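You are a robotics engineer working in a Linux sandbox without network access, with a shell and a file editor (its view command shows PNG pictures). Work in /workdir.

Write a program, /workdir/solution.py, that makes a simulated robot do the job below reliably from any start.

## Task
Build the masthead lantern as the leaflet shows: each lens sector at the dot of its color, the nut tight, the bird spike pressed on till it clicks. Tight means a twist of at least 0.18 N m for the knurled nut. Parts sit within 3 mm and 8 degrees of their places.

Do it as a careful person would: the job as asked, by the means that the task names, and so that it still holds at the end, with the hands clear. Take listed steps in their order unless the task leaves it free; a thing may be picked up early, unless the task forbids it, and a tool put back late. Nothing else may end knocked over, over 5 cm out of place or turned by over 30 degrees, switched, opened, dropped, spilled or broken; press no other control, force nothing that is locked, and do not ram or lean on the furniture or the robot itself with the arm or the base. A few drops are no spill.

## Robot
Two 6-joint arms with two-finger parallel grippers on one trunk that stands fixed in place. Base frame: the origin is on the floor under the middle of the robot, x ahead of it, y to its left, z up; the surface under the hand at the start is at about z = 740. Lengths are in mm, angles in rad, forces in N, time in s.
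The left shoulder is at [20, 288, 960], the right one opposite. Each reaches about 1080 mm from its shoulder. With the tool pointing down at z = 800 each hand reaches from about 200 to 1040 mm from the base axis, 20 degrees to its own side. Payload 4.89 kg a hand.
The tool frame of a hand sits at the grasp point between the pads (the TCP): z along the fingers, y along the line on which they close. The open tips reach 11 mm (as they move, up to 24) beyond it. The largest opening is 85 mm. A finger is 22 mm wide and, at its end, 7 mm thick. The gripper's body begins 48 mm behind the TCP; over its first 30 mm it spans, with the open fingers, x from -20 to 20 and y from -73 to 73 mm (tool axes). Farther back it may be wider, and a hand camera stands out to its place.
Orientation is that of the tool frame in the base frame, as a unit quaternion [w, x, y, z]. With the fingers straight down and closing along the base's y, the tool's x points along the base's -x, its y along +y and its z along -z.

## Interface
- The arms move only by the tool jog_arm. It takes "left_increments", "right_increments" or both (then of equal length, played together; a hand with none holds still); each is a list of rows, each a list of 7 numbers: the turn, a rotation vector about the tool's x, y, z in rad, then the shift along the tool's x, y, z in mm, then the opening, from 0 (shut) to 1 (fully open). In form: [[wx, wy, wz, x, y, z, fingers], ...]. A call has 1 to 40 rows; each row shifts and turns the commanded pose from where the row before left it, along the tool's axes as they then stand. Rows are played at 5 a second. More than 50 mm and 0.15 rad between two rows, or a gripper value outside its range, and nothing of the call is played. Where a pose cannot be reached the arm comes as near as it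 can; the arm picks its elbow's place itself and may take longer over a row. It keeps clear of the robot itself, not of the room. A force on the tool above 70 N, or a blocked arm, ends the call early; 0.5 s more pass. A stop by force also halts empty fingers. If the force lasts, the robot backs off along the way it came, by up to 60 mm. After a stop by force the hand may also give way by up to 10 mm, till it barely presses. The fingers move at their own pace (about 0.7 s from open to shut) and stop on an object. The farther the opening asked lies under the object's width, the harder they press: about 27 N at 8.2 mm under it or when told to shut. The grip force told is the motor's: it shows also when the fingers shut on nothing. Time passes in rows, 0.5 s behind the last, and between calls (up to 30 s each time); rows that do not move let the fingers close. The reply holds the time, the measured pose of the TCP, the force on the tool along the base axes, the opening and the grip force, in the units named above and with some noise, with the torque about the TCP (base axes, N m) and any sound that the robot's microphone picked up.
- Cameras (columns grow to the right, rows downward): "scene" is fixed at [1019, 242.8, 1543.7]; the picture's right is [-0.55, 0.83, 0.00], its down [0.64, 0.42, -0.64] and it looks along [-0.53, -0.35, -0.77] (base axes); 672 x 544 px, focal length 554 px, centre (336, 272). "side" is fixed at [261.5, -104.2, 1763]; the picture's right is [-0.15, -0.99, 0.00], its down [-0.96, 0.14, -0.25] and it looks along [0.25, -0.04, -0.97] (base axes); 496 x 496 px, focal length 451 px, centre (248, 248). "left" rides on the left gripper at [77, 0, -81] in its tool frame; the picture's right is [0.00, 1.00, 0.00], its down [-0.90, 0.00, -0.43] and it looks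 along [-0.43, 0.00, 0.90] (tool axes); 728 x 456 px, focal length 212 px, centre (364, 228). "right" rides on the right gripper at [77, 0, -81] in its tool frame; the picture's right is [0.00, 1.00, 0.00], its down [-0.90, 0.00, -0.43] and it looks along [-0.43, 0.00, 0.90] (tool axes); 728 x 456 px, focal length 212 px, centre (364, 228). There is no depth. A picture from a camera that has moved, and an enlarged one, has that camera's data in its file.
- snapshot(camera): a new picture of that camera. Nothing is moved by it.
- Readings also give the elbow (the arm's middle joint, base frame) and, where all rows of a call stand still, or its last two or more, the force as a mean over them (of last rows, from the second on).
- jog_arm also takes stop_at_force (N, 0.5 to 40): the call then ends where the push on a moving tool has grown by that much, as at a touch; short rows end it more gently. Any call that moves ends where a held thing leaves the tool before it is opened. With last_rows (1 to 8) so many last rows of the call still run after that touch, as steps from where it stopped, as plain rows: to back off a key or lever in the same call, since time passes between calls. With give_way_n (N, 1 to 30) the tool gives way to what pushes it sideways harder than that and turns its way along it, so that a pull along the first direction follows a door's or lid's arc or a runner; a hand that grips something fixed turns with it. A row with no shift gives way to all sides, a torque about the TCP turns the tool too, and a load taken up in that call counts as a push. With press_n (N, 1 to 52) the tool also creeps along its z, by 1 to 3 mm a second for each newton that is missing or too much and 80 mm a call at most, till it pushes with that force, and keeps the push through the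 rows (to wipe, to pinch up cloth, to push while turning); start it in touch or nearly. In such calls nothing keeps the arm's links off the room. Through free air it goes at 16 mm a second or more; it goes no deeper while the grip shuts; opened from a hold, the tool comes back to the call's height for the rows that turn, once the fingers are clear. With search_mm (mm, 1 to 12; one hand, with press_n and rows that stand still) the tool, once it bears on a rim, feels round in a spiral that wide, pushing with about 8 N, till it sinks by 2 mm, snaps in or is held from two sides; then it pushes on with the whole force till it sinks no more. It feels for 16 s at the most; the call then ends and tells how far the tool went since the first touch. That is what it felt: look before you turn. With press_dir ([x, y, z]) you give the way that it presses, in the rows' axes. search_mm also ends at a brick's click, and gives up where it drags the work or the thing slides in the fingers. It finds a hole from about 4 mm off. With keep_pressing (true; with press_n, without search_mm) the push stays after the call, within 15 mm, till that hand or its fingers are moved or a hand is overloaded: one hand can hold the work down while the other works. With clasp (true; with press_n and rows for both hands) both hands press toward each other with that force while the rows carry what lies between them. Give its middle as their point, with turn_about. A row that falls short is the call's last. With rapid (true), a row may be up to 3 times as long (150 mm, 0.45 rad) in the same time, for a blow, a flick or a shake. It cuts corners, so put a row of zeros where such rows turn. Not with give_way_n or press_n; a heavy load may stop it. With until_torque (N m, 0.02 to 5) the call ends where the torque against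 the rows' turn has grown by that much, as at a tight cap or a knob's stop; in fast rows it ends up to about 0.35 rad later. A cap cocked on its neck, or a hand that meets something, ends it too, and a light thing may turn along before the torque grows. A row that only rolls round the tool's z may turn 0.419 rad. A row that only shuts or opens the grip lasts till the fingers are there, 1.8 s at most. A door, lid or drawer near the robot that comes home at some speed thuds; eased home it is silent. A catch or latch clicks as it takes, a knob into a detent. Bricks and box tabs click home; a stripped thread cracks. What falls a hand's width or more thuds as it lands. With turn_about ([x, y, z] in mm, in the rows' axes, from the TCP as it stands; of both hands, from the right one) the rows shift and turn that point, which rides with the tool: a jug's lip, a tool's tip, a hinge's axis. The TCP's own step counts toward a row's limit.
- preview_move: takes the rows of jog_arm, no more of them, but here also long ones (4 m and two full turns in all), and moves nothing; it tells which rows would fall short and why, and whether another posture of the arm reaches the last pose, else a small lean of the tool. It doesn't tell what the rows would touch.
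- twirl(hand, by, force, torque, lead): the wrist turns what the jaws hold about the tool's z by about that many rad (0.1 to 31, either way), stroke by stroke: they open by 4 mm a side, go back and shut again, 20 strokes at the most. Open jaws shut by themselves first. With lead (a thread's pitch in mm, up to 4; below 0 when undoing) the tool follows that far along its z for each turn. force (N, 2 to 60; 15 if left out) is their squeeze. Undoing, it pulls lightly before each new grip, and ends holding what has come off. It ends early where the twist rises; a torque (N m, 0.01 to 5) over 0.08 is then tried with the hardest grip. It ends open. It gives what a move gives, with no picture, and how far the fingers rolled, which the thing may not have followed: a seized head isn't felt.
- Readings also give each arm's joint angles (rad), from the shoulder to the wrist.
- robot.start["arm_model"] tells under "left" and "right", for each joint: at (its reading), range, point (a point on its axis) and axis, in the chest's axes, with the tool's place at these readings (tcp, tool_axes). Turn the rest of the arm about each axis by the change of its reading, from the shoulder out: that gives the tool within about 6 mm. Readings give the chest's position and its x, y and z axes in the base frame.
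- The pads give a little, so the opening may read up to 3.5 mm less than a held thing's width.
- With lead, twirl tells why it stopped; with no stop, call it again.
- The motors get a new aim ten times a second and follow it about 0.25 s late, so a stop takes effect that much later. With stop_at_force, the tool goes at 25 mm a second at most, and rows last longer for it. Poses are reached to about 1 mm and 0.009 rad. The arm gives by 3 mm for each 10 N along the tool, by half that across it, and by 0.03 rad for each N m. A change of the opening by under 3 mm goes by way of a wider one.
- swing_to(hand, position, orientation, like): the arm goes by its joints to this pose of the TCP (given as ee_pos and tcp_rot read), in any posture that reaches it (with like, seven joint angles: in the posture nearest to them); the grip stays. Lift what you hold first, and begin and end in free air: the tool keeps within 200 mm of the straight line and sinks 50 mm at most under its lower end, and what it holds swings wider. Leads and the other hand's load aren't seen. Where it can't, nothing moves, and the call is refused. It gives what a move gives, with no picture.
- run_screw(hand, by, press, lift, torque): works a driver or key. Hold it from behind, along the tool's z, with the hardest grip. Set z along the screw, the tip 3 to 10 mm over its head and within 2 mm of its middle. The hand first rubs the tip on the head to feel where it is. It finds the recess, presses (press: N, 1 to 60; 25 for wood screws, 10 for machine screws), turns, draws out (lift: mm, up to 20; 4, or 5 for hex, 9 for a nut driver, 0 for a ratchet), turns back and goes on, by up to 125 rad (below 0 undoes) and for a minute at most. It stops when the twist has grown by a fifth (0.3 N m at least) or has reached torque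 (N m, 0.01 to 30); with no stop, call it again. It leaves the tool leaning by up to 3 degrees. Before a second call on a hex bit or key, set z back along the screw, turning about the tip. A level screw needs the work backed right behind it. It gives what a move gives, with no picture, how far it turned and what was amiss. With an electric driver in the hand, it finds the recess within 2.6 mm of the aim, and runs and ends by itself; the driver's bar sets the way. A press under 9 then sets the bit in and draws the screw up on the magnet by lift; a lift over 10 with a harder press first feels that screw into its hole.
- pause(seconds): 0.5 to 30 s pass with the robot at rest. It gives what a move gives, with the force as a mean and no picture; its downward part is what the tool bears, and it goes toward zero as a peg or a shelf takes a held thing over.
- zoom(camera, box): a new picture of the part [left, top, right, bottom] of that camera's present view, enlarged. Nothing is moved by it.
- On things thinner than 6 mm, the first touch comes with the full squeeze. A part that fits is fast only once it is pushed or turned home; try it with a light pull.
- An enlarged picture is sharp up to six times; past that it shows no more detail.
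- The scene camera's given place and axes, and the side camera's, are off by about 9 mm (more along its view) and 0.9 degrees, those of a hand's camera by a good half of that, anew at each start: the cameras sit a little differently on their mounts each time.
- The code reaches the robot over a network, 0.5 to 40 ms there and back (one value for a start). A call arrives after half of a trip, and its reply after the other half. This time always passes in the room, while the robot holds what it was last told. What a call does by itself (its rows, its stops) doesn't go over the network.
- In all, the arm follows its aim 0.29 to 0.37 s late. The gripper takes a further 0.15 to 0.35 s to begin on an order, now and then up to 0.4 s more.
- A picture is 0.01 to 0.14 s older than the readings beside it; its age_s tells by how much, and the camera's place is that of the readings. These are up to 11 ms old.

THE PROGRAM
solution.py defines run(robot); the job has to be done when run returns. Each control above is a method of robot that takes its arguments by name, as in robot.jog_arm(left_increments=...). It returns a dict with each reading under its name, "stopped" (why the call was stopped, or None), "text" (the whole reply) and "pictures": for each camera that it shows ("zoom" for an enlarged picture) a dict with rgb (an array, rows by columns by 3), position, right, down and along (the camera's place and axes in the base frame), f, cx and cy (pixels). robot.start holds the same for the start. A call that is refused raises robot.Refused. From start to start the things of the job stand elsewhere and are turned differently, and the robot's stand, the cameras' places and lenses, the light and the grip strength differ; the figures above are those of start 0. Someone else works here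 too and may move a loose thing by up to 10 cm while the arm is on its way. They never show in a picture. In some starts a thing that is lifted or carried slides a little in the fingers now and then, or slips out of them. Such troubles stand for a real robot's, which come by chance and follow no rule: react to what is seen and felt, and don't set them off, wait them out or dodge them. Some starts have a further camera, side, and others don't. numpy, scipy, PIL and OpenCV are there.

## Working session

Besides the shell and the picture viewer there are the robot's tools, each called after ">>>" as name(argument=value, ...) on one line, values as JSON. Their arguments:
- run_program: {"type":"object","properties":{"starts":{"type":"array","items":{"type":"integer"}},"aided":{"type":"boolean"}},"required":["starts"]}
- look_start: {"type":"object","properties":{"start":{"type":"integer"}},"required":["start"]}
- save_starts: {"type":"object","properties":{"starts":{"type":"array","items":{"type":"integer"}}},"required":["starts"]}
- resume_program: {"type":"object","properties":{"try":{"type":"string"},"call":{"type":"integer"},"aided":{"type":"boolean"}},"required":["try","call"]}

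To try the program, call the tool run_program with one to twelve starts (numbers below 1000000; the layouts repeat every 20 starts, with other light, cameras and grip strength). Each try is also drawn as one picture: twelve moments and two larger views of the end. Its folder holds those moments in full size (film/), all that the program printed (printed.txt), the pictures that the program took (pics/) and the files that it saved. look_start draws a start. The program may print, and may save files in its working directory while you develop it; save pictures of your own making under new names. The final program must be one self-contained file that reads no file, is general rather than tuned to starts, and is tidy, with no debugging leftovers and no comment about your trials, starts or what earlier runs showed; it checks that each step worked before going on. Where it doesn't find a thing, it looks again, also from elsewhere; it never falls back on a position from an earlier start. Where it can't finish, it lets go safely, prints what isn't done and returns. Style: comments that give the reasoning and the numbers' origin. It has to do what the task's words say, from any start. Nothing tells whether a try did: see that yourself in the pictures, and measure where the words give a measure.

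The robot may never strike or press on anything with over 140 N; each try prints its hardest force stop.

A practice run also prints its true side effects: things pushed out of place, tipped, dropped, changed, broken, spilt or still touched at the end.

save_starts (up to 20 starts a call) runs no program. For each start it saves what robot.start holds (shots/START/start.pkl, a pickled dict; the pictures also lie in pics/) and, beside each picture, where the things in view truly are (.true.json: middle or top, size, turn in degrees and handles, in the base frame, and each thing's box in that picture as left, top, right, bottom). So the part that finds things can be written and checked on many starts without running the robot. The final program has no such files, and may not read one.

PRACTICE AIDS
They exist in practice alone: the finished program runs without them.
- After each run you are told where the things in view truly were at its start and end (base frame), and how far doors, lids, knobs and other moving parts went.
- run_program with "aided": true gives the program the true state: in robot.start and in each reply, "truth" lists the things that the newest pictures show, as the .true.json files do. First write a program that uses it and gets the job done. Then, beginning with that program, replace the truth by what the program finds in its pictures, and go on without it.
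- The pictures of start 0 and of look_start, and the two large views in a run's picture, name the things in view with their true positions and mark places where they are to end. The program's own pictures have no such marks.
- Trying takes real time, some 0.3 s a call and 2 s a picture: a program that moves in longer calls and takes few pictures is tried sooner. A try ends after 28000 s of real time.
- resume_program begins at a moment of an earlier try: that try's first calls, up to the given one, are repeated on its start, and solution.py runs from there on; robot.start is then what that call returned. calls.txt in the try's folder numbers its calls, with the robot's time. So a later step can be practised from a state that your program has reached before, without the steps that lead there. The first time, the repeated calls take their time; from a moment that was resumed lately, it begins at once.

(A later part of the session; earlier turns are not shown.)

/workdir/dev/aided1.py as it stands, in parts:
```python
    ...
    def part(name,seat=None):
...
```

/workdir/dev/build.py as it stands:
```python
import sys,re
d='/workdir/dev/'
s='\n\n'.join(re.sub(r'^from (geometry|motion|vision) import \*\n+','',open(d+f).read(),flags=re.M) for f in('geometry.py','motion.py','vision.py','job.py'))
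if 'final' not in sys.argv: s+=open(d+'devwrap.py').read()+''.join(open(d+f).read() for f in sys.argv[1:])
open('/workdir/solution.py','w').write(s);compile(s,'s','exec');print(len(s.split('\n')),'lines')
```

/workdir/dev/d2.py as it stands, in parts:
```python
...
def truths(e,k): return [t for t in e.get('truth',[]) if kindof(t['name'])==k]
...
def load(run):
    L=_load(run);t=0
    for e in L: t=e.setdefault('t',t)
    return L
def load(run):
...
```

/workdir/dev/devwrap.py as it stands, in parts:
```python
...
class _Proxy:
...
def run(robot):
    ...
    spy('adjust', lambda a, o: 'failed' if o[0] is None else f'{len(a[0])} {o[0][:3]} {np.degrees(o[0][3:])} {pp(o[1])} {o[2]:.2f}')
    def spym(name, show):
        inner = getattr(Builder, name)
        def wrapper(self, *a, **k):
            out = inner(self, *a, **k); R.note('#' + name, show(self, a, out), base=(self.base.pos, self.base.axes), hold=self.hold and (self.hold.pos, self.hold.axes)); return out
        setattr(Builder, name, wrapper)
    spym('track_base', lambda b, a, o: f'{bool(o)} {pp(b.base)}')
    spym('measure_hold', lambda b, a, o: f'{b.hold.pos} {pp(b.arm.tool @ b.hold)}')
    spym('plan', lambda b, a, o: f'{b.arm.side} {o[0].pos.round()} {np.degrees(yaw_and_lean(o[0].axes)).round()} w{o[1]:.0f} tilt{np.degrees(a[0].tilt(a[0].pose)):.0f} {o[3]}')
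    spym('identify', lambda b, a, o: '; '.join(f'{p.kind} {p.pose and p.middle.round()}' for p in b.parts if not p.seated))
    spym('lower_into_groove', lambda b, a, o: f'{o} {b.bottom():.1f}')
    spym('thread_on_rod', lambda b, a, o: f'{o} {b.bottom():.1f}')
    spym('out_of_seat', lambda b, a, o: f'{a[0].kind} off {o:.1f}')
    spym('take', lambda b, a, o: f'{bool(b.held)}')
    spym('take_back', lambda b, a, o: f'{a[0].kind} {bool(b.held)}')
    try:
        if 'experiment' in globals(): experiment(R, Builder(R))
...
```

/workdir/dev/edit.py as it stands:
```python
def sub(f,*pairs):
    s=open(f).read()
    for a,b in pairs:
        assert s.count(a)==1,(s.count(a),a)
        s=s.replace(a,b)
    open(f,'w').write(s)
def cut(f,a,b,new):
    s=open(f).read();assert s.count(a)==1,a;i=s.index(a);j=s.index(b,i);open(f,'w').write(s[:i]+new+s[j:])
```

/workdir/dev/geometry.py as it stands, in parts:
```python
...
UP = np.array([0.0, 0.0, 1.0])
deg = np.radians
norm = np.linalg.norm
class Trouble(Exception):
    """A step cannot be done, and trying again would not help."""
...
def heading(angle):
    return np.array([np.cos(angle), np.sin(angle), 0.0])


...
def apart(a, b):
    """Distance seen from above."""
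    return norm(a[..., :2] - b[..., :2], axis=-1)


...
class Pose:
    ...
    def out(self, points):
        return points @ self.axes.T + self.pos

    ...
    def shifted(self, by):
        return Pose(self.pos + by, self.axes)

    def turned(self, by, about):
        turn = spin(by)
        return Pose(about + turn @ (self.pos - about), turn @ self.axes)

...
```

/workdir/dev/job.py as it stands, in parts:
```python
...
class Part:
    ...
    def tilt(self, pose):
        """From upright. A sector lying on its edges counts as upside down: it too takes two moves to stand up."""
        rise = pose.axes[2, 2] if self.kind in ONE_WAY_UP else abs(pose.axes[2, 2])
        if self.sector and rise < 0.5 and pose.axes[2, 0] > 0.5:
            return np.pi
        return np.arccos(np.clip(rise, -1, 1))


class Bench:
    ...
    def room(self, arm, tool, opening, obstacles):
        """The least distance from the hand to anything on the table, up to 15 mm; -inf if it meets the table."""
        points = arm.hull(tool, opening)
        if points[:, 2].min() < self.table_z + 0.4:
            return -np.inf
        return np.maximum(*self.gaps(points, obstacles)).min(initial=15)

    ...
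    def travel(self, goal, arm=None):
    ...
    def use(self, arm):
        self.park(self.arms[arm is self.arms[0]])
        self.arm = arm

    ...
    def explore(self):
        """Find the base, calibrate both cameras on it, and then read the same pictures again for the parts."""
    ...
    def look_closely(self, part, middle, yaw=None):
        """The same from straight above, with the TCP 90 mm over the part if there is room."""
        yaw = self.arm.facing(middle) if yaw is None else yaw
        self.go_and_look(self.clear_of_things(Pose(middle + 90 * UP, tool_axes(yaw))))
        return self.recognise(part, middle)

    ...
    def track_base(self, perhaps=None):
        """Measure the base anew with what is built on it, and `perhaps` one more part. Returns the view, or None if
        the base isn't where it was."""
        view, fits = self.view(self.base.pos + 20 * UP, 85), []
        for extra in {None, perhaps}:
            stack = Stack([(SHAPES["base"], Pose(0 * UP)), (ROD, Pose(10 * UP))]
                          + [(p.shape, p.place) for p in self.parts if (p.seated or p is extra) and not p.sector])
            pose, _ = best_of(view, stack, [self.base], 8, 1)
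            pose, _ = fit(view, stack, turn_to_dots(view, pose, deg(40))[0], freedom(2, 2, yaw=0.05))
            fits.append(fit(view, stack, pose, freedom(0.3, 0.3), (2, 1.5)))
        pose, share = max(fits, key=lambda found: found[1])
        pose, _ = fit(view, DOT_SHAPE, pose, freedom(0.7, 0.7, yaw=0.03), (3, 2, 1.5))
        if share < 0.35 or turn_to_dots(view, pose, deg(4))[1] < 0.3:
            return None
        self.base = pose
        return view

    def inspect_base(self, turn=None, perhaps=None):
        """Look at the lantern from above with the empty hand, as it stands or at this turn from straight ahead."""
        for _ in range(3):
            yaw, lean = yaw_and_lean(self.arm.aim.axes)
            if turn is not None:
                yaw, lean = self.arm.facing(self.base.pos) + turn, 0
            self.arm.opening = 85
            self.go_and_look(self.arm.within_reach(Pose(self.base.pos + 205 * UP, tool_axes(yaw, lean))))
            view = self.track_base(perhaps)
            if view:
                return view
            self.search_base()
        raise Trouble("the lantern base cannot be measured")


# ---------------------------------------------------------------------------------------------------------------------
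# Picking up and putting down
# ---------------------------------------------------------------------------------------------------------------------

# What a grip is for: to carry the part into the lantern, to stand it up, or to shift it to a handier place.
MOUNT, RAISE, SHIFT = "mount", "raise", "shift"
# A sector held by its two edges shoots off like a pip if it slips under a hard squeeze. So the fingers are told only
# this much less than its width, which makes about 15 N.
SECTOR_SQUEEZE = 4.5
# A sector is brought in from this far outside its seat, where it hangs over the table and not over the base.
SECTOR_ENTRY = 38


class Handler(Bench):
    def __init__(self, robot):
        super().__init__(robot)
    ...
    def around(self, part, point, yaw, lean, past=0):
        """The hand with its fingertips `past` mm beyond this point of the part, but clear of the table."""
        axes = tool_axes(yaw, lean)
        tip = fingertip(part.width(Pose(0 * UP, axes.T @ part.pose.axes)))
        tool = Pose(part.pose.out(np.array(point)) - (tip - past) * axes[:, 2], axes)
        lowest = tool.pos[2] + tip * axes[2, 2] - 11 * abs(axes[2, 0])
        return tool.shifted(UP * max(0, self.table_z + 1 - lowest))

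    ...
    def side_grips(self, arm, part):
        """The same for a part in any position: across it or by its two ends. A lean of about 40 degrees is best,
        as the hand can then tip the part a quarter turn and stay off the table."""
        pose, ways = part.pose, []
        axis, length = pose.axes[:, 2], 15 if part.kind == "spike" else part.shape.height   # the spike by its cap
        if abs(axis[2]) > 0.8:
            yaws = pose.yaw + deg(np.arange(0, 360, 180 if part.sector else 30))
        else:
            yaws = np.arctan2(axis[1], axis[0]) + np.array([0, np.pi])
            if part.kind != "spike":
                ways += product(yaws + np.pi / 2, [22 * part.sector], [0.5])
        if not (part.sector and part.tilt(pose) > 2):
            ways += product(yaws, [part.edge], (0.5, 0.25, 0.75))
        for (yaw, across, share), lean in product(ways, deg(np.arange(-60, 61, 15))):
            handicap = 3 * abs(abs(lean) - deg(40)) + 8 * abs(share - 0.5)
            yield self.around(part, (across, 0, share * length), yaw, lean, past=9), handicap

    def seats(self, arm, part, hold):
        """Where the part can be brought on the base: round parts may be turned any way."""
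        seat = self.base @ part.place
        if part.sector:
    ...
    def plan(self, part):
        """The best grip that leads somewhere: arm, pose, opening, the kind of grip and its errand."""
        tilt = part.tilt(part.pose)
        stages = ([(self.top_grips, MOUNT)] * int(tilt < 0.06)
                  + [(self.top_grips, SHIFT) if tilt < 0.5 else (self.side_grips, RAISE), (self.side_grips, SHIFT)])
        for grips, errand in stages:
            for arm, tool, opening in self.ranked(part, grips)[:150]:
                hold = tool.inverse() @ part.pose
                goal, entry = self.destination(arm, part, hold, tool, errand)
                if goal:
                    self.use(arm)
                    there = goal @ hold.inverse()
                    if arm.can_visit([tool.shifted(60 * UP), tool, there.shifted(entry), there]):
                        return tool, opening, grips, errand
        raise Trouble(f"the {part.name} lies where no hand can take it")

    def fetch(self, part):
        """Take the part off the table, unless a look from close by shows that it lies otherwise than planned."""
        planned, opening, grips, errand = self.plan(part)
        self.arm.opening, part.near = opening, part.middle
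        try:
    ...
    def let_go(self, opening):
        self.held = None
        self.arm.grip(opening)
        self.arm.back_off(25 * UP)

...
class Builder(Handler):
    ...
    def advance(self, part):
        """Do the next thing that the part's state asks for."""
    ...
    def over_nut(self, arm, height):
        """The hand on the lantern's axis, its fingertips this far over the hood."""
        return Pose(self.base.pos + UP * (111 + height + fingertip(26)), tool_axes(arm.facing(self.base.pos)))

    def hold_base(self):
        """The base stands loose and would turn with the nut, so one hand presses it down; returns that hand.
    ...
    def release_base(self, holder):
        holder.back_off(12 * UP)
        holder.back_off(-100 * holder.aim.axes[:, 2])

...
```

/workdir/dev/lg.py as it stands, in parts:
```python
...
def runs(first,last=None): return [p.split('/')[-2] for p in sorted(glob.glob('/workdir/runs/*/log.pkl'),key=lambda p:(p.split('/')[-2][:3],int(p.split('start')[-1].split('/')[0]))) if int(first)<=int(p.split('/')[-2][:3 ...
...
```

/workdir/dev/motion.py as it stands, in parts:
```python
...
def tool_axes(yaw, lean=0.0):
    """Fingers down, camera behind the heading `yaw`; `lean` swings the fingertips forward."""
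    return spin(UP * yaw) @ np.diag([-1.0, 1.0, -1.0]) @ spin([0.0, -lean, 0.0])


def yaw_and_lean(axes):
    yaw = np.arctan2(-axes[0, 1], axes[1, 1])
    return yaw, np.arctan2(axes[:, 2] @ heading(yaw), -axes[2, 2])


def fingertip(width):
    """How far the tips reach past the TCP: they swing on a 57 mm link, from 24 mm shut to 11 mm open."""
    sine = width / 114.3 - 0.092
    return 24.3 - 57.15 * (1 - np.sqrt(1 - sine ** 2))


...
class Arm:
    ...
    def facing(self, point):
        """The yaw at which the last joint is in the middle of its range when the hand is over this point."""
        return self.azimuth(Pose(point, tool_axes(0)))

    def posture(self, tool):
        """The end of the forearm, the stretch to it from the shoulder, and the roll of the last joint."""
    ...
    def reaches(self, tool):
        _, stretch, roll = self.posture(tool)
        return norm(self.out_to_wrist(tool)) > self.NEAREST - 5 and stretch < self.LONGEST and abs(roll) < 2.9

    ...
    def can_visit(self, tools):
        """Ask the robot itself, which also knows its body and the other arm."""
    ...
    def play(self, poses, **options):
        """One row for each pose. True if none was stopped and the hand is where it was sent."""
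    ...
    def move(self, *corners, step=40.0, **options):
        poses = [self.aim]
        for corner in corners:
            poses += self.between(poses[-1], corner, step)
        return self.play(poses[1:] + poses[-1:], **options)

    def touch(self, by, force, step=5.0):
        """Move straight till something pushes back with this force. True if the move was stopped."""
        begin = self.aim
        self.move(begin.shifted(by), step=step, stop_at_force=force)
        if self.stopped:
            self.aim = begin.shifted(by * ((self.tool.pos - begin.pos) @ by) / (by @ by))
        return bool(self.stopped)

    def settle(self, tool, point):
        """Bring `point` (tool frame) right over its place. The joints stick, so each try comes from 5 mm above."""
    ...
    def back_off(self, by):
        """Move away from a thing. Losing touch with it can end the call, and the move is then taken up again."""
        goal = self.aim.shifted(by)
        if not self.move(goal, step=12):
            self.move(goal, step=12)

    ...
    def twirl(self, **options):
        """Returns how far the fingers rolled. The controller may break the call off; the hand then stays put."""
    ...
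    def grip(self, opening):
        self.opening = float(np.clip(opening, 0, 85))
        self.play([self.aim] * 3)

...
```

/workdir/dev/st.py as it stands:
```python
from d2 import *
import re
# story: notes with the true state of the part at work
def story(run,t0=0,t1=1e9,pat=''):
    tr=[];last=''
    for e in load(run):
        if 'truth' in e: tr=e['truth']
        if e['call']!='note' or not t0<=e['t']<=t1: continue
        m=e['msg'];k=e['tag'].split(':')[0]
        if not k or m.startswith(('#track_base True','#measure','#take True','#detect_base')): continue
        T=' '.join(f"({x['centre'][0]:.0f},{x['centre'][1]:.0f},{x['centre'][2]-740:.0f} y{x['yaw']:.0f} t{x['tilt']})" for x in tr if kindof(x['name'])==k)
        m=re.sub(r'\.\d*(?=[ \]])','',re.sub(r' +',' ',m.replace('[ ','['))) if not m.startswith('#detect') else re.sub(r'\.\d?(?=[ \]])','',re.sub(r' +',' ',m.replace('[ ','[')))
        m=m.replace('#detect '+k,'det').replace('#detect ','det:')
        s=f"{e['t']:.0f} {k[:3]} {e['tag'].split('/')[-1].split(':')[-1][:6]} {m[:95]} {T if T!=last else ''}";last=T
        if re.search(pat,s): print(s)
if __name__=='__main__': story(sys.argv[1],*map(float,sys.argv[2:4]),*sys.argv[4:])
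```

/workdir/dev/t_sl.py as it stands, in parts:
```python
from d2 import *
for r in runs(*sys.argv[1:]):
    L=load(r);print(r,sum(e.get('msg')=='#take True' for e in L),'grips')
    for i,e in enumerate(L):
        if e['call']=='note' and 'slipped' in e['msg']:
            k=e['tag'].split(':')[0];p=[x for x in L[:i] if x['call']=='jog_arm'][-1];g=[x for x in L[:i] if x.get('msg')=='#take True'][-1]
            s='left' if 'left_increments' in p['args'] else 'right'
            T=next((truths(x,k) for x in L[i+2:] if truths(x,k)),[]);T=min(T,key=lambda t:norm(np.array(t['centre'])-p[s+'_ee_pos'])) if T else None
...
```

>>> run_program(starts=[14,15,17,18,19,30,33,35], aided=true)

```text
start 14: the program ran to its end; ended at 856 s after 381 calls; force stops 0; side effects: none; picture: runs/030_start14/film.png
truly, at the start (base frame, mm): lantern base middle [418.0, 109.0, 807.0], turned 99.0 degrees; red lens sector middle [295.0, 21.0, 762.0], turned 53.0 degrees; green lens sector middle [424.0, -67.0, 762.0], turned -165.0 degrees; white lens sector middle [251.0, -262.0, 762.0], turned -82.0 degrees; driver module middle [429.0, 204.0, 751.0], turned -92.0 degrees; lamp core middle [485.0, 254.0, 751.0], turned 179.0 degrees; lamp core middle [366.0, -219.0, 751.0], turned -136.0 degrees; middle deck middle [343.0, 239.0, 749.0], turned 122.0 degrees; anchor light lens middle [385.0, -151.0, 756.0], turned 95.0 degrees; lantern hood middle [611.0, 303.0, 747.0], turned -43.0 degrees; knurled nut middle [358.0, -66.0, 746.0], turned 174.0 degrees; bird spike middle [440.0, -303.0, 766.0], turned 74.0 degrees; leaflet middle [760.0, -2.0, 873.0], turned -97.0 degrees
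truly, at the end (base frame, mm): lantern base middle [418.0, 109.0, 807.0], turned 99.0 degrees; red lens sector middle [425.0, 128.0, 778.0], turned 66.0 degrees; green lens sector middle [431.0, 94.0, 778.0], turned -47.0 degrees; white lens sector middle [400.0, 107.0, 778.0], turned -172.0 degrees; driver module middle [417.0, 109.0, 761.0], turned -94.0 degrees; lamp core middle [418.0, 109.0, 783.0], turned 164.0 degrees; lamp core middle [418.0, 109.0, 825.0], turned -93.0 degrees; middle deck middle [418.0, 109.0, 804.0], turned 105.0 degrees; anchor light lens middle [419.0, 109.0, 825.0], turned 120.0 degrees; lantern hood middle [418.0, 109.0, 844.0], turned -70.0 degrees; knurled nut middle [418.0, 109.0, 856.0], turned 119.0 degrees; bird spike middle [418.0, 109.0, 891.0], turned 101.0 degrees
t 856 cpu 77 pics 90

start 15: the program ran to its end; ended at 863 s after 387 calls; force stops 0; side effects: none; picture: runs/030_start15/film.png
truly, at the start (base frame, mm): lantern base middle [581.0, 29.0, 807.0], turned 73.0 degrees; red lens sector middle [292.0, 249.0, 762.0], turned 31.0 degrees; green lens sector middle [426.0, 75.0, 762.0], turned 36.0 degrees; white lens sector middle [298.0, -175.0, 762.0], turned 120.0 degrees; driver module middle [486.0, 122.0, 751.0], turned 103.0 degrees; lamp core middle [374.0, 50.0, 751.0], turned -94.0 degrees; lamp core middle [506.0, 224.0, 751.0], turned -146.0 degrees; middle deck middle [304.0, 395.0, 749.0], turned 170.0 degrees; anchor light lens middle [455.0, -258.0, 756.0], turned -76.0 degrees; lantern hood middle [339.0, 174.0, 747.0], turned 100.0 degrees; knurled nut middle [470.0, -137.0, 746.0], turned -77.0 degrees; bird spike middle [383.0, -112.0, 766.0], turned -164.0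 degrees; leaflet middle [777.0, 112.0, 873.0], turned -98.0 degrees
truly, at the end (base frame, mm): lantern base middle [581.0, 30.0, 807.0], turned 72.0 degrees; red lens sector middle [596.0, 42.0, 778.0], turned 39.0 degrees; green lens sector middle [587.0, 11.0, 778.0], turned -73.0 degrees; white lens sector middle [564.0, 36.0, 778.0], turned 162.0 degrees; driver module middle [581.0, 30.0, 761.0], turned 86.0 degrees; lamp core middle [581.0, 30.0, 825.0], turned -106.0 degrees; lamp core middle [581.0, 30.0, 783.0], turned -165.0 degrees; middle deck middle [581.0, 30.0, 804.0], turned 134.0 degrees; anchor light lens middle [582.0, 30.0, 825.0], turned -50.0 degrees; lantern hood middle [581.0, 30.0, 844.0], turned 75.0 degrees; knurled nut middle [581.0, 30.0, 856.0], turned -151.0 degrees; bird spike middle [581.0, 30.0, 891.0], turned -162.0 degrees
t 863 cpu 79 pics 88

start 17: the program ran to its end; ended at 861 s after 379 calls; force stops 0; side effects: none; picture: runs/030_start17/film.png
truly, at the start (base frame, mm): lantern base middle [544.0, 173.0, 807.0], turned 107.0 degrees; red lens sector middle [408.0, 58.0, 762.0], turned -120.0 degrees; green lens sector middle [500.0, -79.0, 762.0], turned -6.0 degrees; white lens sector middle [362.0, -165.0, 762.0], turned -86.0 degrees; driver module middle [384.0, -87.0, 751.0], turned -65.0 degrees; lamp core middle [468.0, 45.0, 751.0], turned 154.0 degrees; lamp core middle [314.0, -106.0, 751.0], turned -77.0 degrees; middle deck middle [599.0, 326.0, 749.0], turned -74.0 degrees; anchor light lens middle [457.0, -206.0, 756.0], turned -6.0 degrees; lantern hood middle [406.0, 158.0, 747.0], turned 34.0 degrees; knurled nut middle [549.0, -32.0, 746.0], turned -34.0 degrees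; bird spike middle [534.0, -295.0, 766.0], turned -13.0 degrees; leaflet middle [770.0, -66.0, 873.0], turned -89.0 degrees
truly, at the end (base frame, mm): lantern base middle [543.0, 173.0, 807.0], turned 107.0 degrees; red lens sector middle [550.0, 191.0, 778.0], turned 72.0 degrees; green lens sector middle [559.0, 161.0, 778.0], turned -40.0 degrees; white lens sector middle [526.0, 167.0, 778.0], turned -164.0 degrees; driver module middle [543.0, 173.0, 761.0], turned -58.0 degrees; lamp core middle [543.0, 173.0, 783.0], turned 167.0 degrees; lamp core middle [543.0, 173.0, 825.0], turned -35.0 degrees; middle deck middle [543.0, 173.0, 804.0], turned -88.0 degrees; anchor light lens middle [543.0, 173.0, 825.0], turned 23.0 degrees; lantern hood middle [543.0, 173.0, 844.0], turned 40.0 degrees; knurled nut middle [543.0, 173.0, 856.0], turned -90.0 degrees; bird spike middle [543.0, 173.0, 891.0], turned 28.0 degrees
t 861 cpu 76 pics 89

start 18: the program ran to its end; ended at 803 s after 357 calls; force stops 0; side effects: none; picture: runs/030_start18/film.png
truly, at the start (base frame, mm): lantern base middle [515.0, 174.0, 807.0], turned 147.0 degrees; red lens sector middle [315.0, -47.0, 762.0], turned -62.0 degrees; green lens sector middle [248.0, 18.0, 762.0], turned 73.0 degrees; white lens sector middle [294.0, -147.0, 762.0], turned 156.0 degrees; driver module middle [298.0, 266.0, 751.0], turned -91.0 degrees; lamp core middle [460.0, 334.0, 751.0], turned 171.0 degrees; lamp core middle [323.0, 18.0, 751.0], turned 81.0 degrees; middle deck middle [348.0, 398.0, 749.0], turned -147.0 degrees; anchor light lens middle [409.0, -68.0, 756.0], turned 125.0 degrees; lantern hood middle [390.0, 119.0, 747.0], turned -91.0 degrees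; knurled nut middle [468.0, 5.0, 746.0], turned -44.0 degrees; bird spike middle [582.0, -176.0, 766.0], turned -143.0 degrees; leaflet middle [761.0, 54.0, 873.0], turned -86.0 degrees
truly, at the end (base frame, mm): lantern base middle [515.0, 174.0, 807.0], turned 147.0 degrees; red lens sector middle [507.0, 192.0, 778.0], turned 114.0 degrees; green lens sector middle [534.0, 175.0, 778.0], turned 2.0 degrees; white lens sector middle [505.0, 159.0, 778.0], turned -123.0 degrees; driver module middle [515.0, 174.0, 761.0], turned -109.0 degrees; lamp core middle [515.0, 174.0, 783.0], turned 151.0 degrees; lamp core middle [514.0, 174.0, 825.0], turned 79.0 degrees; middle deck middle [515.0, 174.0, 804.0], turned -166.0 degrees; anchor light lens middle [515.0, 174.0, 825.0], turned 137.0 degrees; lantern hood middle [515.0, 174.0, 844.0], turned -96.0 degrees; knurled nut middle [515.0, 174.0, 856.0], turned -115.0 degrees; bird spike middle [515.0, 174.0, 891.0], turned -114.0 degrees
t 803 cpu 76 pics 88

start 19: the program ran to its end; ended at 995 s after 390 calls; force stops 0; side effects: none; picture: runs/030_start19/film.png
truly, at the start (base frame, mm): lantern base middle [669.0, -20.0, 807.0], turned 124.0 degrees; red lens sector middle [454.0, 101.0, 762.0], turned 106.0 degrees; green lens sector middle [453.0, -207.0, 762.0], turned 88.0 degrees; white lens sector middle [542.0, -385.0, 762.0], turned -19.0 degrees; driver module middle [512.0, 272.0, 751.0], turned 100.0 degrees; lamp core middle [567.0, 57.0, 751.0], turned 150.0 degrees; lamp core middle [543.0, -26.0, 751.0], turned 79.0 degrees; middle deck middle [462.0, -75.0, 749.0], turned -128.0 degrees; anchor light lens middle [555.0, -257.0, 756.0], turned -27.0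 degrees; lantern hood middle [541.0, 147.0, 747.0], turned -134.0 degrees; knurled nut middle [582.0, -145.0, 746.0], turned -153.0 degrees; bird spike middle [640.0, -136.0, 766.0], turned -76.0 degrees
truly, at the end (base frame, mm): lantern base middle [669.0, -20.0, 807.0], turned 125.0 degrees; red lens sector middle [669.0, 0.0, 778.0], turned 90.0 degrees; green lens sector middle [687.0, -26.0, 778.0], turned -21.0 degrees; white lens sector middle [654.0, -29.0, 778.0], turned -146.0 degrees; driver module middle [669.0, -19.0, 761.0], turned 68.0 degrees; lamp core middle [669.0, -19.0, 825.0], turned 132.0 degrees; lamp core middle [669.0, -19.0, 783.0], turned 83.0 degrees; middle deck middle [669.0, -19.0, 804.0], turned -136.0 degrees; anchor light lens middle [669.0, -19.0, 825.0], turned -13.0 degrees; lantern hood middle [669.0, -19.0, 844.0], turned -156.0 degrees; knurled nut middle [669.0, -20.0, 856.0], turned 147.0 degrees; bird spike middle [640.0, -136.0, 766.0], turned -76.0 degrees
t 994 cpu 80 pics 92

start 30: the program ran to its end; ended at 337 s after 180 calls; force stops 0; side effects: none; picture: runs/030_start30/film.png
truly, at the start (base frame, mm): lantern base middle [625.0, 304.0, 807.0], turned 76.0 degrees; red lens sector middle [357.0, 77.0, 762.0], turned -20.0 degrees; green lens sector middle [387.0, -109.0, 762.0], turned 126.0 degrees; white lens sector middle [511.0, -311.0, 762.0], turned -85.0 degrees; driver module middle [543.0, 55.0, 751.0], turned 85.0 degrees; lamp core middle [655.0, 189.0, 751.0], turned 148.0 degrees; lamp core middle [351.0, -263.0, 751.0], turned -152.0 degrees; middle deck middle [430.0, 160.0, 749.0], turned -12.0 degrees; anchor light lens middle [647.0, -143.0, 756.0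], turned -33.0 degrees; lantern hood middle [536.0, -45.0, 747.0], turned 84.0 degrees; knurled nut middle [430.0, 5.0, 746.0], turned 96.0 degrees; bird spike middle [573.0, -276.0, 766.0], turned 6.0 degrees; leaflet middle [824.0, -42.0, 873.0], turned -88.0 degrees
truly, at the end (base frame, mm): lantern base middle [625.0, 304.0, 807.0], turned 77.0 degrees; red lens sector middle [640.0, 317.0, 778.0], turned 43.0 degrees; green lens sector middle [704.0, 71.0, 746.0], turned -178.0 degrees; white lens sector middle [511.0, -311.0, 762.0], turned -85.0 degrees; driver module middle [625.0, 304.0, 761.0], turned 102.0 degrees; lamp core middle [625.0, 304.0, 783.0], turned 161.0 degrees; lamp core middle [351.0, -263.0, 751.0], turned -152.0 degrees; middle deck middle [430.0, 160.0, 749.0], turned -12.0 degrees; anchor light lens middle [647.0, -143.0, 756.0], turned -33.0 degrees; lantern hood middle [536.0, -45.0, 747.0], turned 84.0 degrees; knurled nut middle [430.0, 5.0, 746.0], turned 96.0 degrees; bird spike middle [573.0, -276.0, 766.0], turned 6.0 degrees
t 337 cpu 58 pics 50

start 33: the program ran to its end; ended at 794 s after 356 calls; force stops 0; side effects: none; picture: runs/030_start33/film.png
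truly, at the start (base frame, mm): lantern base middle [645.0, -71.0, 807.0], turned 4.0 degrees; red lens sector middle [492.0, 52.0, 762.0], turned -143.0 degrees; green lens sector middle [402.0, -224.0, 762.0], turned -33.0 degrees; white lens sector middle [433.0, -399.0, 762.0], turned 9.0 degrees; driver module middle [555.0, 112.0, 751.0], turned 173.0 degrees; lamp core middle [601.0, 61.0, 751.0], turned -96.0 degrees; lamp core middle [581.0, -165.0, 751.0], turned 52.0 degrees; middle deck middle [632.0, 175.0, 749.0], turned -123.0 degrees; anchor light lens middle [548.0, -318.0, 756.0], turned 140.0 degrees; lantern hood middle [490.0, -39.0, 747.0], turned 63.0 degrees; knurled nut middle [678.0, -189.0, 746.0], turned -104.0 degrees; bird spike middle [660.0, -360.0, 766.0], turned 115.0 degrees; leaflet middle [899.0, -1.0, 873.0], turned -80.0 degrees
truly, at the end (base frame, mm): lantern base middle [646.0, -71.0, 807.0], turned 4.0 degrees; red lens sector middle [663.0, -81.0, 778.0], turned -30.0 degrees; green lens sector middle [630.0, -83.0, 778.0], turned -143.0 degrees; white lens sector middle [645.0, -53.0, 778.0], turned 94.0 degrees; driver module middle [646.0, -71.0, 761.0], turned 150.0 degrees; lamp core middle [646.0, -71.0, 825.0], turned -107.0 degrees; lamp core middle [646.0, -71.0, 783.0], turned 76.0 degrees; middle deck middle [646.0, -71.0, 804.0], turned -146.0 degrees; anchor light lens middle [646.0, -71.0, 825.0], turned 168.0 degrees; lantern hood middle [646.0, -71.0, 844.0], turned 54.0 degrees; knurled nut middle [646.0, -71.0, 856.0], turned -168.0 degrees; bird spike middle [646.0, -71.0, 891.0], turned 142.0 degrees
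t 794 cpu 79 pics 89

start 35: the program ran to its end; ended at 808 s after 358 calls; force stops 0; side effects: none; picture: runs/030_start35/film.png
truly, at the start (base frame, mm): lantern base middle [581.0, 29.0, 807.0], turned 73.0 degrees; red lens sector middle [292.0, 249.0, 762.0], turned 31.0 degrees; green lens sector middle [426.0, 75.0, 762.0], turned 36.0 degrees; white lens sector middle [298.0, -175.0, 762.0], turned 120.0 degrees; driver module middle [486.0, 122.0, 751.0], turned 103.0 degrees; lamp core middle [374.0, 50.0, 751.0], turned -94.0 degrees; lamp core middle [506.0, 224.0, 751.0], turned -146.0 degrees; middle deck middle [304.0, 395.0, 749.0], turned 170.0 degrees; anchor light lens middle [455.0, -258.0, 756.0], turned -76.0 degrees; lantern hood middle [339.0, 174.0, 747.0], turned 100.0 degrees; knurled nut middle [470.0, -137.0, 746.0], turned -77.0 degrees; bird spike middle [383.0, -112.0, 766.0], turned -164.0 degrees; leaflet middle [777.0, 112.0, 873.0], turned -98.0 degrees
truly, at the end (base frame, mm): lantern base middle [580.0, 29.0, 807.0], turned 73.0 degrees; red lens sector middle [596.0, 42.0, 778.0], turned 40.0 degrees; green lens sector middle [587.0, 10.0, 778.0], turned -73.0 degrees; white lens sector middle [563.0, 35.0, 778.0], turned 161.0 degrees; driver module middle [580.0, 29.0, 761.0], turned 98.0 degrees; lamp core middle [580.0, 29.0, 783.0], turned -112.0 degrees; lamp core middle [580.0, 29.0, 825.0], turned -163.0 degrees; middle deck middle [580.0, 29.0, 804.0], turned 135.0 degrees; anchor light lens middle [580.0, 29.0, 825.0], turned -50.0 degrees; lantern hood middle [580.0, 29.0, 844.0], turned 76.0 degrees; knurled nut middle [580.0, 29.0, 856.0], turned -148.0 degrees; bird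 spike middle [580.0, 29.0, 891.0], turned -161.0 degrees
t 808 cpu 76 pics 88
```

```bash
cd /workdir/dev; python dg.py 30; python t_sl.py 30 | grep -v grips; python lg.py 030_start19 800 1000 'twirl|#out' nut | cut -c1-230 | tail -14; python st.py 030_start30 290 400 | cut -c1-170
```

```text
start14 t856 whix2 | 308whi:shift0 317whi:reach 318whi:reach 844spi:snap | 5.2 5.2 5.2 5.2 5.2 5.2 5.2 2.5! 0.0!
start15 t863  | 851spi:snap | 5.2 5.2 5.2 5.2 5.2 5.2 5.2 2.9! 0.0!
start17 t861  | 275red:roffinf 848spi:snap | 5.2 5.2 5.2 5.2 5.2 5.2 5.2 2.3! 0.0!
start18 t803  | 789spi:snap | 5.2 5.2 5.2 5.2 5.2 5.2 5.2 2.3! 0.0!
start19 t994 whix2 nutx2 | 317whi:shift0 536nut:SLIP 542nut:noffinf 547nut:noffinf 554nut:noffinf Stopped: the nut does not get tight. | 5.2 5.2 5.2 5.2 5.2 5.2 5.2 5.2 3.4! 1.0 1.0 1.0 1.0 1.0
start30 t337  | 311gre:SLIP Stopped: the green sector lies where no hand can take it. | 
start33 t794 ancx2 | 783spi:snap | 5.2 5.2 5.2 5.2 5.2 5.2 5.2 2.3! 0.0!
start35 t808  | 795spi:snap | 5.2 5.2 5.2 5.2 5.2 5.2 5.2 1.7! 0.0!
  536 nut +2.7s hover_over_base/travel hand [637. -65. 912.] w0.0 row 10 : -> ([598.0, -141.0, 746.0], 0, 86)
  311 green +6.1s hover_over_base/travel hand [643. 243. 947.] w37.6 row 27 : -> ([704.0, 71.0, 746.0], 90, 183)
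809.6 :tighten/twirl r [668.6,-18.5,879.3] F[0.2,0.4,1.1] w38.6 fingers rolled: 5.201 | strokes: 3 [669.0,-20.0,856.0] y-68.0 t0
851.4 :tighten/twirl r [668.4,-19.6,879.3] F[-1.1,-0.2,0.9] w38.9 fingers rolled: 5.184 | strokes: 3 [669.0,-20.0,856.0] y149.0 t0
880.9 :tighten/twirl r [669.1,-19.1,880.0] F[1.1,-0.3,0.4] w38.9 fingers rolled: 3.368 | strokes: 4 | stopped: the twist at the wrist rose to the torque asked for [669.0,-20.0,856.0] y158.0 t0
898.8 :tighten/twirl r [669.1,-20.1,880.4] F[0.1,0.6,-0.1] w38.9 fingers rolled: 0.995 | strokes: 2 [669.0,-20.0,856.0] y152.0 t0
920.2 :tighten/twirl r [669.1,-19.6,879.4] F[-0.3,-1.1,-0.6] w38.9 fingers rolled: 0.995 | strokes: 2 [669.0,-20.0,856.0] y151.0 t0
936.4 :tighten/twirl r [667.9,-19.6,880.1] F[-0.3,-0.6,0.3] w39.9 fingers rolled: 0.995 | strokes: 2 [669.0,-20.0,856.0] y149.0 t0
954.7 :tighten/twirl r [668.3,-19.8,878.7] F[0.6,-0.6,-0.2] w38.9 fingers rolled: 0.995 | strokes: 2 [669.0,-20.0,856.0] y148.0 t0
972.1 :tighten/twirl r [668.8,-19.2,879.3] F[-0.5,-0.9,0.5] w38.3 fingers rolled: 0.995 | strokes: 2 [669.0,-20.0,856.0] y147.0 t0
987.5 :tighten/check_s #out_of_seat nut off 0.3
293 gre sighti det 0.76 [399 -125 739] y126 zz1.00; 0.32 [381 -100 739] y-54 zz1.00 (387,-109,22 y126 t0)
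311 gre  The green sector slipped from the fingers. (704,71,6 y-178 t90)
319 gre sighti det 0.73 [707 48 765] y-178 zz0.00; 0.72 [707 48 765] y-177 zz-0.00 
323 gre sighti det 0.65 [707 49 765] y-178 zz0.00; 0.64 [706 49 765] y1 zz0.00 
```

```bash
cd /workdir/dev; cat x_nut.py; python - <<'E'
from d2 import *
for r in runs('22','30'):
    L=[e for e in load(r) if e['call']=='twirl']
    if len(L)>5: print(r,' '.join(f"{e.get('fingers rolled',0):.1f}{'!'*bool(e['stopped'])}/s{e.get('strokes')}:y{truths(e,'nut')[0]['yaw']:.0f},b{truths(e,'base')[0]['yaw']:.0f}" for e in L[6:] if truths(e,'nut')), max(max(e.get(s+'_finger_force',0) for s in('left','right')) for e in load(r)))
E
```

```text
class A0(Arm):
    def __init__(s,robot,side):
        s.robot,s.side,s.sign=robot,side,1 if side=='left' else -1
        s.pivot=np.array([60.,420*s.sign,960]);s.opening=85.;s.read(robot.pause(seconds=.5));s.aim=s.tool
    def read(s,r):
        Arm.read(s,r);s.r=r;s.F=np.array(r.get(s.side+'_mean force') or r[s.side+'_force'])
def run(robot):
    np.set_printoptions(precision=2,suppress=True)
    A=A0(robot,'right')
    def T(name):
        r=robot.zoom(camera='right',box=[264,200,464,325]) if name is None else A.r
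        return [t for t in r.get('truth',[]) if name in t['name']][0]
    def st(): return f"z{A.tool.pos[2]:.1f} y{np.degrees(A.tool.yaw):.1f} F{A.F[2]:.1f} w{A.width} nut{T('nut')['foot_top_z'][0]} {T('nut')['yaw']} b{T('base')['yaw']}"
    A.read(robot.snapshot(camera='right')|{k:v for k,v in A.r.items() if k!='truth'})
    b=np.array(T('base')['centre']);b[2]=740;print(b,T('nut')['foot_top_z'])
    def at(z,roll):
        tool=Pose(b+UP*(z+fingertip(26)),tool_axes(A.azimuth(Pose(b,tool_axes(0)))+roll))
        A.opening=38;A.move(tool.shifted(20*UP));A.settle(tool,0*UP);return tool
    at(119,0);A.grip(0);print('grip',st(),A.r['right_finger_force'])
    for p in (6,10,14,18):
        A.roll(0,1,press_n=p);A.roll(0,1,press_n=p);A.roll(0,1,press_n=p);print('press',p,st())
    A.grip(38)
    for z,by in ((119,15),(116,15),(115,12)):
        at(z,1.2)
        try: A.read(robot.twirl(hand='right',by=by,lead=1.0));A.aim=A.tool
        except robot.Refused as e: print('refused',e);break
        print('twirl',st(),T('base')['centre'],A.text[-130:].replace('\n','|'))
    at(114.5,1);A.grip(0);A.roll(0,1,press_n=8);print(st())
    for i in range(16):
        A.roll(-.06,.03,press_n=8);tw=[A.twist]
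        for _ in range(4): A.read(robot.pause(seconds=.5));tw.append(A.twist)
        print(st(),np.mean(tw).round(3))
024_start30 5.2/s3:y-150,b77 1.6!/s3:y66,b77 0.0!/s2:y47,b77 39.5
024_start32 5.2/s3:y-122,b-84 2.5!/s3:y85,b-84 0.0!/s2:y78,b-84 35.4
024_start35 5.2/s3:y4,b72 2.0!/s3:y-156,b72 0.0!/s2:y-162,b72 34.3
024_start38 5.2/s3:y42,b147 2.5!/s3:y-106,b147 0.0!/s2:y-116,b147 29.4
026_start16 5.2/s3:y-99,b-15 2.3!/s3:y113,b-15 0.0!/s2:y107,b-15 36.3
026_start17 5.2/s3:y41,b107 1.6!/s3:y-101,b107 0.0!/s2:y-110,b107 42.8
026_start19 5.2/s3:y-67,b124 2.0!/s3:y151,b124 1.0/s1:y149,b124 1.0/s2:y148,b124 1.0/s1:y147,b124 1.0/s1:y146,b124 1.0/s1:y146,b124 1.0/s1:y145,b124 21.3
030_start14 5.2/s3:y-85,b99 2.5!/s3:y126,b99 0.0!/s2:y119,b99 44.5
030_start15 5.2/s3:y5,b73 2.9!/s3:y-151,b73 0.0!/s2:y-151,b73 22.4
030_start17 5.2/s3:y62,b107 2.3!/s3:y-85,b107 0.0!/s2:y-90,b107 42.6
030_start18 5.2/s3:y41,b147 2.3!/s3:y-109,b147 0.0!/s2:y-115,b147 25.5
030_start19 5.2/s3:y-68,b125 5.2/s3:y149,b125 3.4!/s4:y158,b125 1.0/s2:y152,b125 1.0/s2:y151,b125 1.0/s2:y149,b125 1.0/s2:y148,b125 1.0/s2:y147,b125 21.6
030_start33 5.2/s3:y-15,b4 2.3!/s3:y-164,b4 0.0!/s2:y-168,b4 38.5
030_start35 5.2/s3:y2,b73 1.7!/s3:y-143,b73 0.0!/s2:y-148,b73 34.4
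```

```bash
cd /workdir/dev; python - <<'E'
from edit import *
sub('job.py',
('''        if not (part.sector and part.tilt(pose) > 2):
            ways += product(yaws, [part.edge], (0.5, 0.25, 0.75))
        for (yaw, across, share), lean in product(ways, deg(np.arange(-60, 61, 15))):
            handicap = 3 * abs(abs(lean) - deg(40)) + 8 * abs(share - 0.5)
            yield self.around(part, (across, 0, share * length), yaw, lean, past=9), handicap
''','''        ways += product(yaws, [part.edge], (0.5, 0.25, 0.75))
        for (yaw, across, share), lean in product(ways, deg(np.arange(-60, 61, 15))):
            # A sector that lies on its edges offers them only right at the table, to fingers that stand straight.
            poor = part.sector and part.tilt(pose) > 2 and across == part.edge
            if not (poor and lean):
                handicap = 3 * abs(abs(lean) - deg(40)) + 8 * abs(share - 0.5) + 20 * poor
                yield self.around(part, (across, 0, share * length), yaw, lean, past=9), handicap
'''),
('''        raise Trouble(f"the {part.name} lies where no hand can take it")

    def fetch(self, part):
        """Take the part off the table, unless a look from close by shows that it lies otherwise than planned."""
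        planned, opening, grips, errand = self.plan(part)
''','''        return None

    def nudge(self, part):
        """Push a part that no grip fits 45 mm toward free table, with the back of the shut fingers (13 mm thick)."""
        obstacles, options = self.obstacles(but=part), []
        for arm, angle, side in product(self.arms, deg(np.arange(0, 360, 10)), (-np.pi / 2, np.pi / 2)):
            way = heading(angle)
            behind = part.middle + way * (((part.pose.out(part.shape.hull) - part.middle) @ way).min() - 15)
            tool = Pose([*behind[:2], self.table_z + 2 + fingertip(0)], tool_axes(angle + side))
            poses = [tool.shifted(60 * UP), tool, tool.shifted(52 * way)]
            if all(arm.reaches(pose) and self.room(arm, pose, 0, obstacles) > -3 for pose in poses):
                goal = part.middle + 45 * way
                free = (apart(obstacles, goal) - obstacles[:, 2]).min(initial=apart(self.not_table, goal).min(initial=99))
                options.append((free + 3 * (arm is self.arm), arm, poses, goal))
        for _, arm, (above, tool, end), goal in sorted(options, key=lambda option: -option[0])[:12]:
            self.use(arm)
            if arm.can_visit([above, tool, end]):
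                arm.opening = 0
                self.travel(above)
                if not arm.touch(tool.pos - above.pos, 5):
                    arm.touch(end.pos - tool.pos, 3)
                arm.back_off(60 * UP + 0.1 * (tool.pos - end.pos))
                arm.opening, part.near = 85, goal
                part.pose = self.look_closely(part, goal)
                return
        raise Trouble(f"the {part.name} lies where no hand can take it")

    def fetch(self, part):
        """Take the part off the table, unless a look from close by shows that it lies otherwise than planned."""
        plan = self.plan(part)
        if not plan:
            return self.nudge(part)
        planned, opening, grips, errand = plan
'''),
('"""The best grip that leads somewhere: arm, pose, opening, the kind of grip and its errand."""','"""The best grip that leads somewhere, for the arm then at work: pose, opening, kind of grip and errand."""'))
sub('devwrap.py',("spym('plan', lambda b, a, o: f'","spym('plan', lambda b, a, o: 'none none' if not o else f'"))
E
cat > x_nut2.py <<'E'

def experiment(R, B):
    import builtins
    B.explore()
    def seat(part):
        while not part.seated or B.held:
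            with suppress(Dropped): B.advance(B.held or part)
    B.nudge(B.parts[1]); B.nudge(B.parts[0])
    for i in (5, 7, 8, 9): seat(B.parts[i])
    holder, arm = B.hold_base(), B.arm
    B.track_base(); turned = 0
    arm.opening = 38; arm.move(B.over_nut(arm, 25), step=20)
    def place():
        tool = B.over_nut(arm, 3.5 + max(0, 6 - turned / (2 * np.pi)))
        if norm(arm.tool.pos - tool.pos) > 1.5: arm.settle(Pose(tool.pos, tool_axes(yaw_and_lean(arm.tool.axes)[0])), 0 * UP)
    for _ in range(7):
        place(); turned += arm.twirl(by=5.2, lead=1, torque=0.1)
        if arm.stopped: break
    def T(n): return [t for t in R.truth if n in t['name']][0]['yaw']
    def twist(n=3):
        return np.array([R.pause(seconds=0.5)[arm.side + '_torque'][2] for _ in range(n)])
    def roll(by, n=1, **k):
        poses = [arm.aim.turned(-UP * by * (i + 1) / n, arm.aim.pos) for i in range(n)]
        arm.play(poses + poses[-1:], **k)
    builtins.print('free', twist(6), R.log[-1]['msg'][:200])
    tool = B.over_nut(arm, 3.5); arm.settle(Pose(tool.pos, tool_axes(arm.facing(tool.pos) + 2.0)), 0 * UP)
    arm.grip(0); out = []; top = 0
    for i in range(60):
        roll(0.15 if top < .04 else 0.06); t = twist(); top = abs(t.mean()); out.append(f"{np.degrees(arm.tool.yaw):.0f}/{T('nut'):.0f}/{t.mean():.2f}")
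        if top > .36 or abs(arm.posture(arm.aim)[2]) > 2.3 and i > 5: break
    builtins.print('G', arm.squeeze, 'b', T('base'), ' '.join(out)); out = []
    arm.grip(38); builtins.print('open', T('nut'), twist(4)); arm.grip(0)
    for i in range(10):
        roll(-0.06); t = twist(); out.append(f"{np.degrees(arm.tool.yaw):.0f}/{T('nut'):.0f}/{t.mean():.2f}")
    builtins.print('back', ' '.join(out))
    arm.grip(38); arm.settle(Pose(tool.pos, tool_axes(arm.facing(tool.pos) + 1.5)), 0 * UP); arm.grip(0)
    for i in range(4):
        roll(0.6, 12, until_torque=.24); builtins.print('until', f"{np.degrees(arm.tool.yaw):.0f}/{T('nut'):.0f}", arm.stopped and arm.stopped[:60], twist(4))
        arm.grip(38); arm.grip(0)
    B.let_go(38); B.release_base(holder)
E
python build.py x_nut2.py
```

```text
1730 lines
```

>>> run_program(starts=[19,17], aided=true)

```text
start 19: the program ran to its end; ended at 807 s after 432 calls; force stops 0; side effects: none; picture: runs/031_start19/film.png
truly, at the start (base frame, mm): lantern base middle [669.0, -20.0, 807.0], turned 124.0 degrees; red lens sector middle [454.0, 101.0, 762.0], turned 106.0 degrees; green lens sector middle [453.0, -207.0, 762.0], turned 88.0 degrees; white lens sector middle [542.0, -385.0, 762.0], turned -19.0 degrees; driver module middle [512.0, 272.0, 751.0], turned 100.0 degrees; lamp core middle [567.0, 57.0, 751.0], turned 150.0 degrees; lamp core middle [543.0, -26.0, 751.0], turned 79.0 degrees; middle deck middle [462.0, -75.0, 749.0], turned -128.0 degrees; anchor light lens middle [555.0, -257.0, 756.0], turned -27.0 degrees; lantern hood middle [541.0, 147.0, 747.0], turned -134.0 degrees; knurled nut middle [582.0, -145.0, 746.0], turned -153.0 degrees; bird spike middle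 [640.0, -136.0, 766.0], turned -76.0 degrees
truly, at the end (base frame, mm): lantern base middle [670.0, -20.0, 807.0], turned 124.0 degrees; red lens sector middle [454.0, 101.0, 762.0], turned 106.0 degrees; green lens sector middle [453.0, -207.0, 762.0], turned 88.0 degrees; white lens sector middle [542.0, -385.0, 762.0], turned -19.0 degrees; driver module middle [561.0, 280.0, 751.0], turned 98.0 degrees; lamp core middle [567.0, 57.0, 751.0], turned 150.0 degrees; lamp core middle [560.0, -72.0, 751.0], turned 86.0 degrees; middle deck middle [670.0, -20.0, 803.0], turned -133.0 degrees; anchor light lens middle [670.0, -19.0, 824.0], turned -9.0 degrees; lantern hood middle [670.0, -20.0, 843.0], turned -151.0 degrees; knurled nut middle [670.0, -20.0, 856.0], turned -44.0 degrees; bird spike middle [640.0, -136.0, 766.0], turned -76.0 degrees; leaflet middle [900.0, 39.0, 873.0], turned -86.0 degrees
free [ 0.01  0.01 -0.01  0.    0.    0.  ] 
G 20.8 b 124.0 -51/-76/0.04 -55/-80/0.00 -63/-88/0.01 -72/-96/0.03 -81/-105/-0.03 -89/-113/-0.00 -98/-121/0.01 -106/-129/0.01 -115/-137/-0.01 -124/-146/-0.01 -132/-155/-0.02 -140/-163/0.01 -149/-171/0.02 -158/-180/0.00 -166/172/0.01 -175/164/-0.01 176/157/-0.04 173/155/0.01 164/147/0.00 156/139/0.02 147/131/0.01 139/122/0.01 130/114/0.00 121/105/0.00 113/97/0.01 105/89/-0.02 96/80/0.01 87/71/0.02 79/63/0.01 70/54/-0.01
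open 54.0 [-0.01 -0.01 -0.02 -0.03]
back 73/58/0.00 77/61/-0.01 80/64/-0.02 84/68/-0.00 87/71/-0.01 90/75/-0.02 94/78/-0.01 98/82/-0.03 101/85/-0.03 104/88/-0.04
until -105/57 None [-0.01 -0.02 -0.01  0.  ]
until -140/24 None [-0.01 -0.03 -0.03 -0.02]
until -174/-10 None [0.04 0.01 0.02 0.02]
until 152/-44 None [-0.01 -0.03  0.02  0.01]
t 806 cpu 52 pics 55

start 17: the program ran to its end; ended at 821 s after 445 calls; force stops 0; side effects: none; picture: runs/031_start17/film.png
truly, at the start (base frame, mm): lantern base middle [544.0, 173.0, 807.0], turned 107.0 degrees; red lens sector middle [408.0, 58.0, 762.0], turned -120.0 degrees; green lens sector middle [500.0, -79.0, 762.0], turned -6.0 degrees; white lens sector middle [362.0, -165.0, 762.0], turned -86.0 degrees; driver module middle [384.0, -87.0, 751.0], turned -65.0 degrees; lamp core middle [468.0, 45.0, 751.0], turned 154.0 degrees; lamp core middle [314.0, -106.0, 751.0], turned -77.0 degrees; middle deck middle [599.0, 326.0, 749.0], turned -74.0 degrees; anchor light lens middle [457.0, -206.0, 756.0], turned -6.0 degrees; lantern hood middle [406.0, 158.0, 747.0], turned 34.0 degrees; knurled nut middle [549.0, -32.0, 746.0], turned -34.0 degrees; bird spike middle [534.0, -295.0, 766.0], turned -13.0 degrees; leaflet middle [770.0, -66.0, 873.0], turned -89.0 degrees
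truly, at the end (base frame, mm): lantern base middle [544.0, 173.0, 807.0], turned 107.0 degrees; red lens sector middle [408.0, 58.0, 762.0], turned -120.0 degrees; green lens sector middle [500.0, -79.0, 762.0], turned -6.0 degrees; white lens sector middle [362.0, -165.0, 762.0], turned -86.0 degrees; driver module middle [401.0, -40.0, 751.0], turned -64.0 degrees; lamp core middle [516.0, 55.0, 751.0], turned 169.0 degrees; lamp core middle [314.0, -106.0, 751.0], turned -77.0 degrees; middle deck middle [543.0, 173.0, 803.0], turned -86.0 degrees; anchor light lens middle [543.0, 173.0, 824.0], turned 29.0 degrees; lantern hood middle [543.0, 173.0, 843.0], turned 43.0 degrees; knurled nut middle [544.0, 173.0, 855.0], turned 18.0 degrees; bird spike middle [534.0, -295.0, 766.0], turned -13.0 degrees; leaflet middle [770.0, -66.0, 873.0], turned -89.0 degrees
free [0.   0.01 0.01 0.01 0.02 0.03] 
G 42.0 b 107.0 -33/1/0.02 -42/-8/0.03 -50/-16/0.02 -59/-25/-0.01 -67/-33/0.01 -76/-42/-0.02 -85/-51/0.02 -93/-59/0.00 -102/-67/0.00 -110/-75/-0.02 -119/-83/0.03 -128/-92/-0.01 -136/-101/-0.03 -145/-109/-0.01 -153/-117/-0.01 -162/-126/0.01 -171/-134/-0.01 -179/-142/-0.02 172/-151/-0.03 164/-159/-0.04 160/-162/-0.00 152/-171/-0.02 143/-179/-0.01 135/172/-0.01 126/164/0.00 117/155/0.00 109/146/-0.01 100/138/-0.02 92/130/-0.00 83/121/-0.02
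open 121.0 [-0.02  0.02 -0.04 -0.01]
back 86/124/-0.02 90/128/-0.02 93/131/-0.02 97/135/0.00 100/138/-0.01 103/142/-0.03 107/145/-0.04 110/148/-0.03 114/152/-0.01 117/155/-0.02
until -88/121 None [0.03 0.01 0.06 0.  ]
until -122/87 None [0.   0.02 0.   0.02]
until -156/52 None [ 0.02 -0.01  0.    0.  ]
until 170/18 None [-0.01  0.02  0.    0.03]
t 821 cpu 55 pics 58
```

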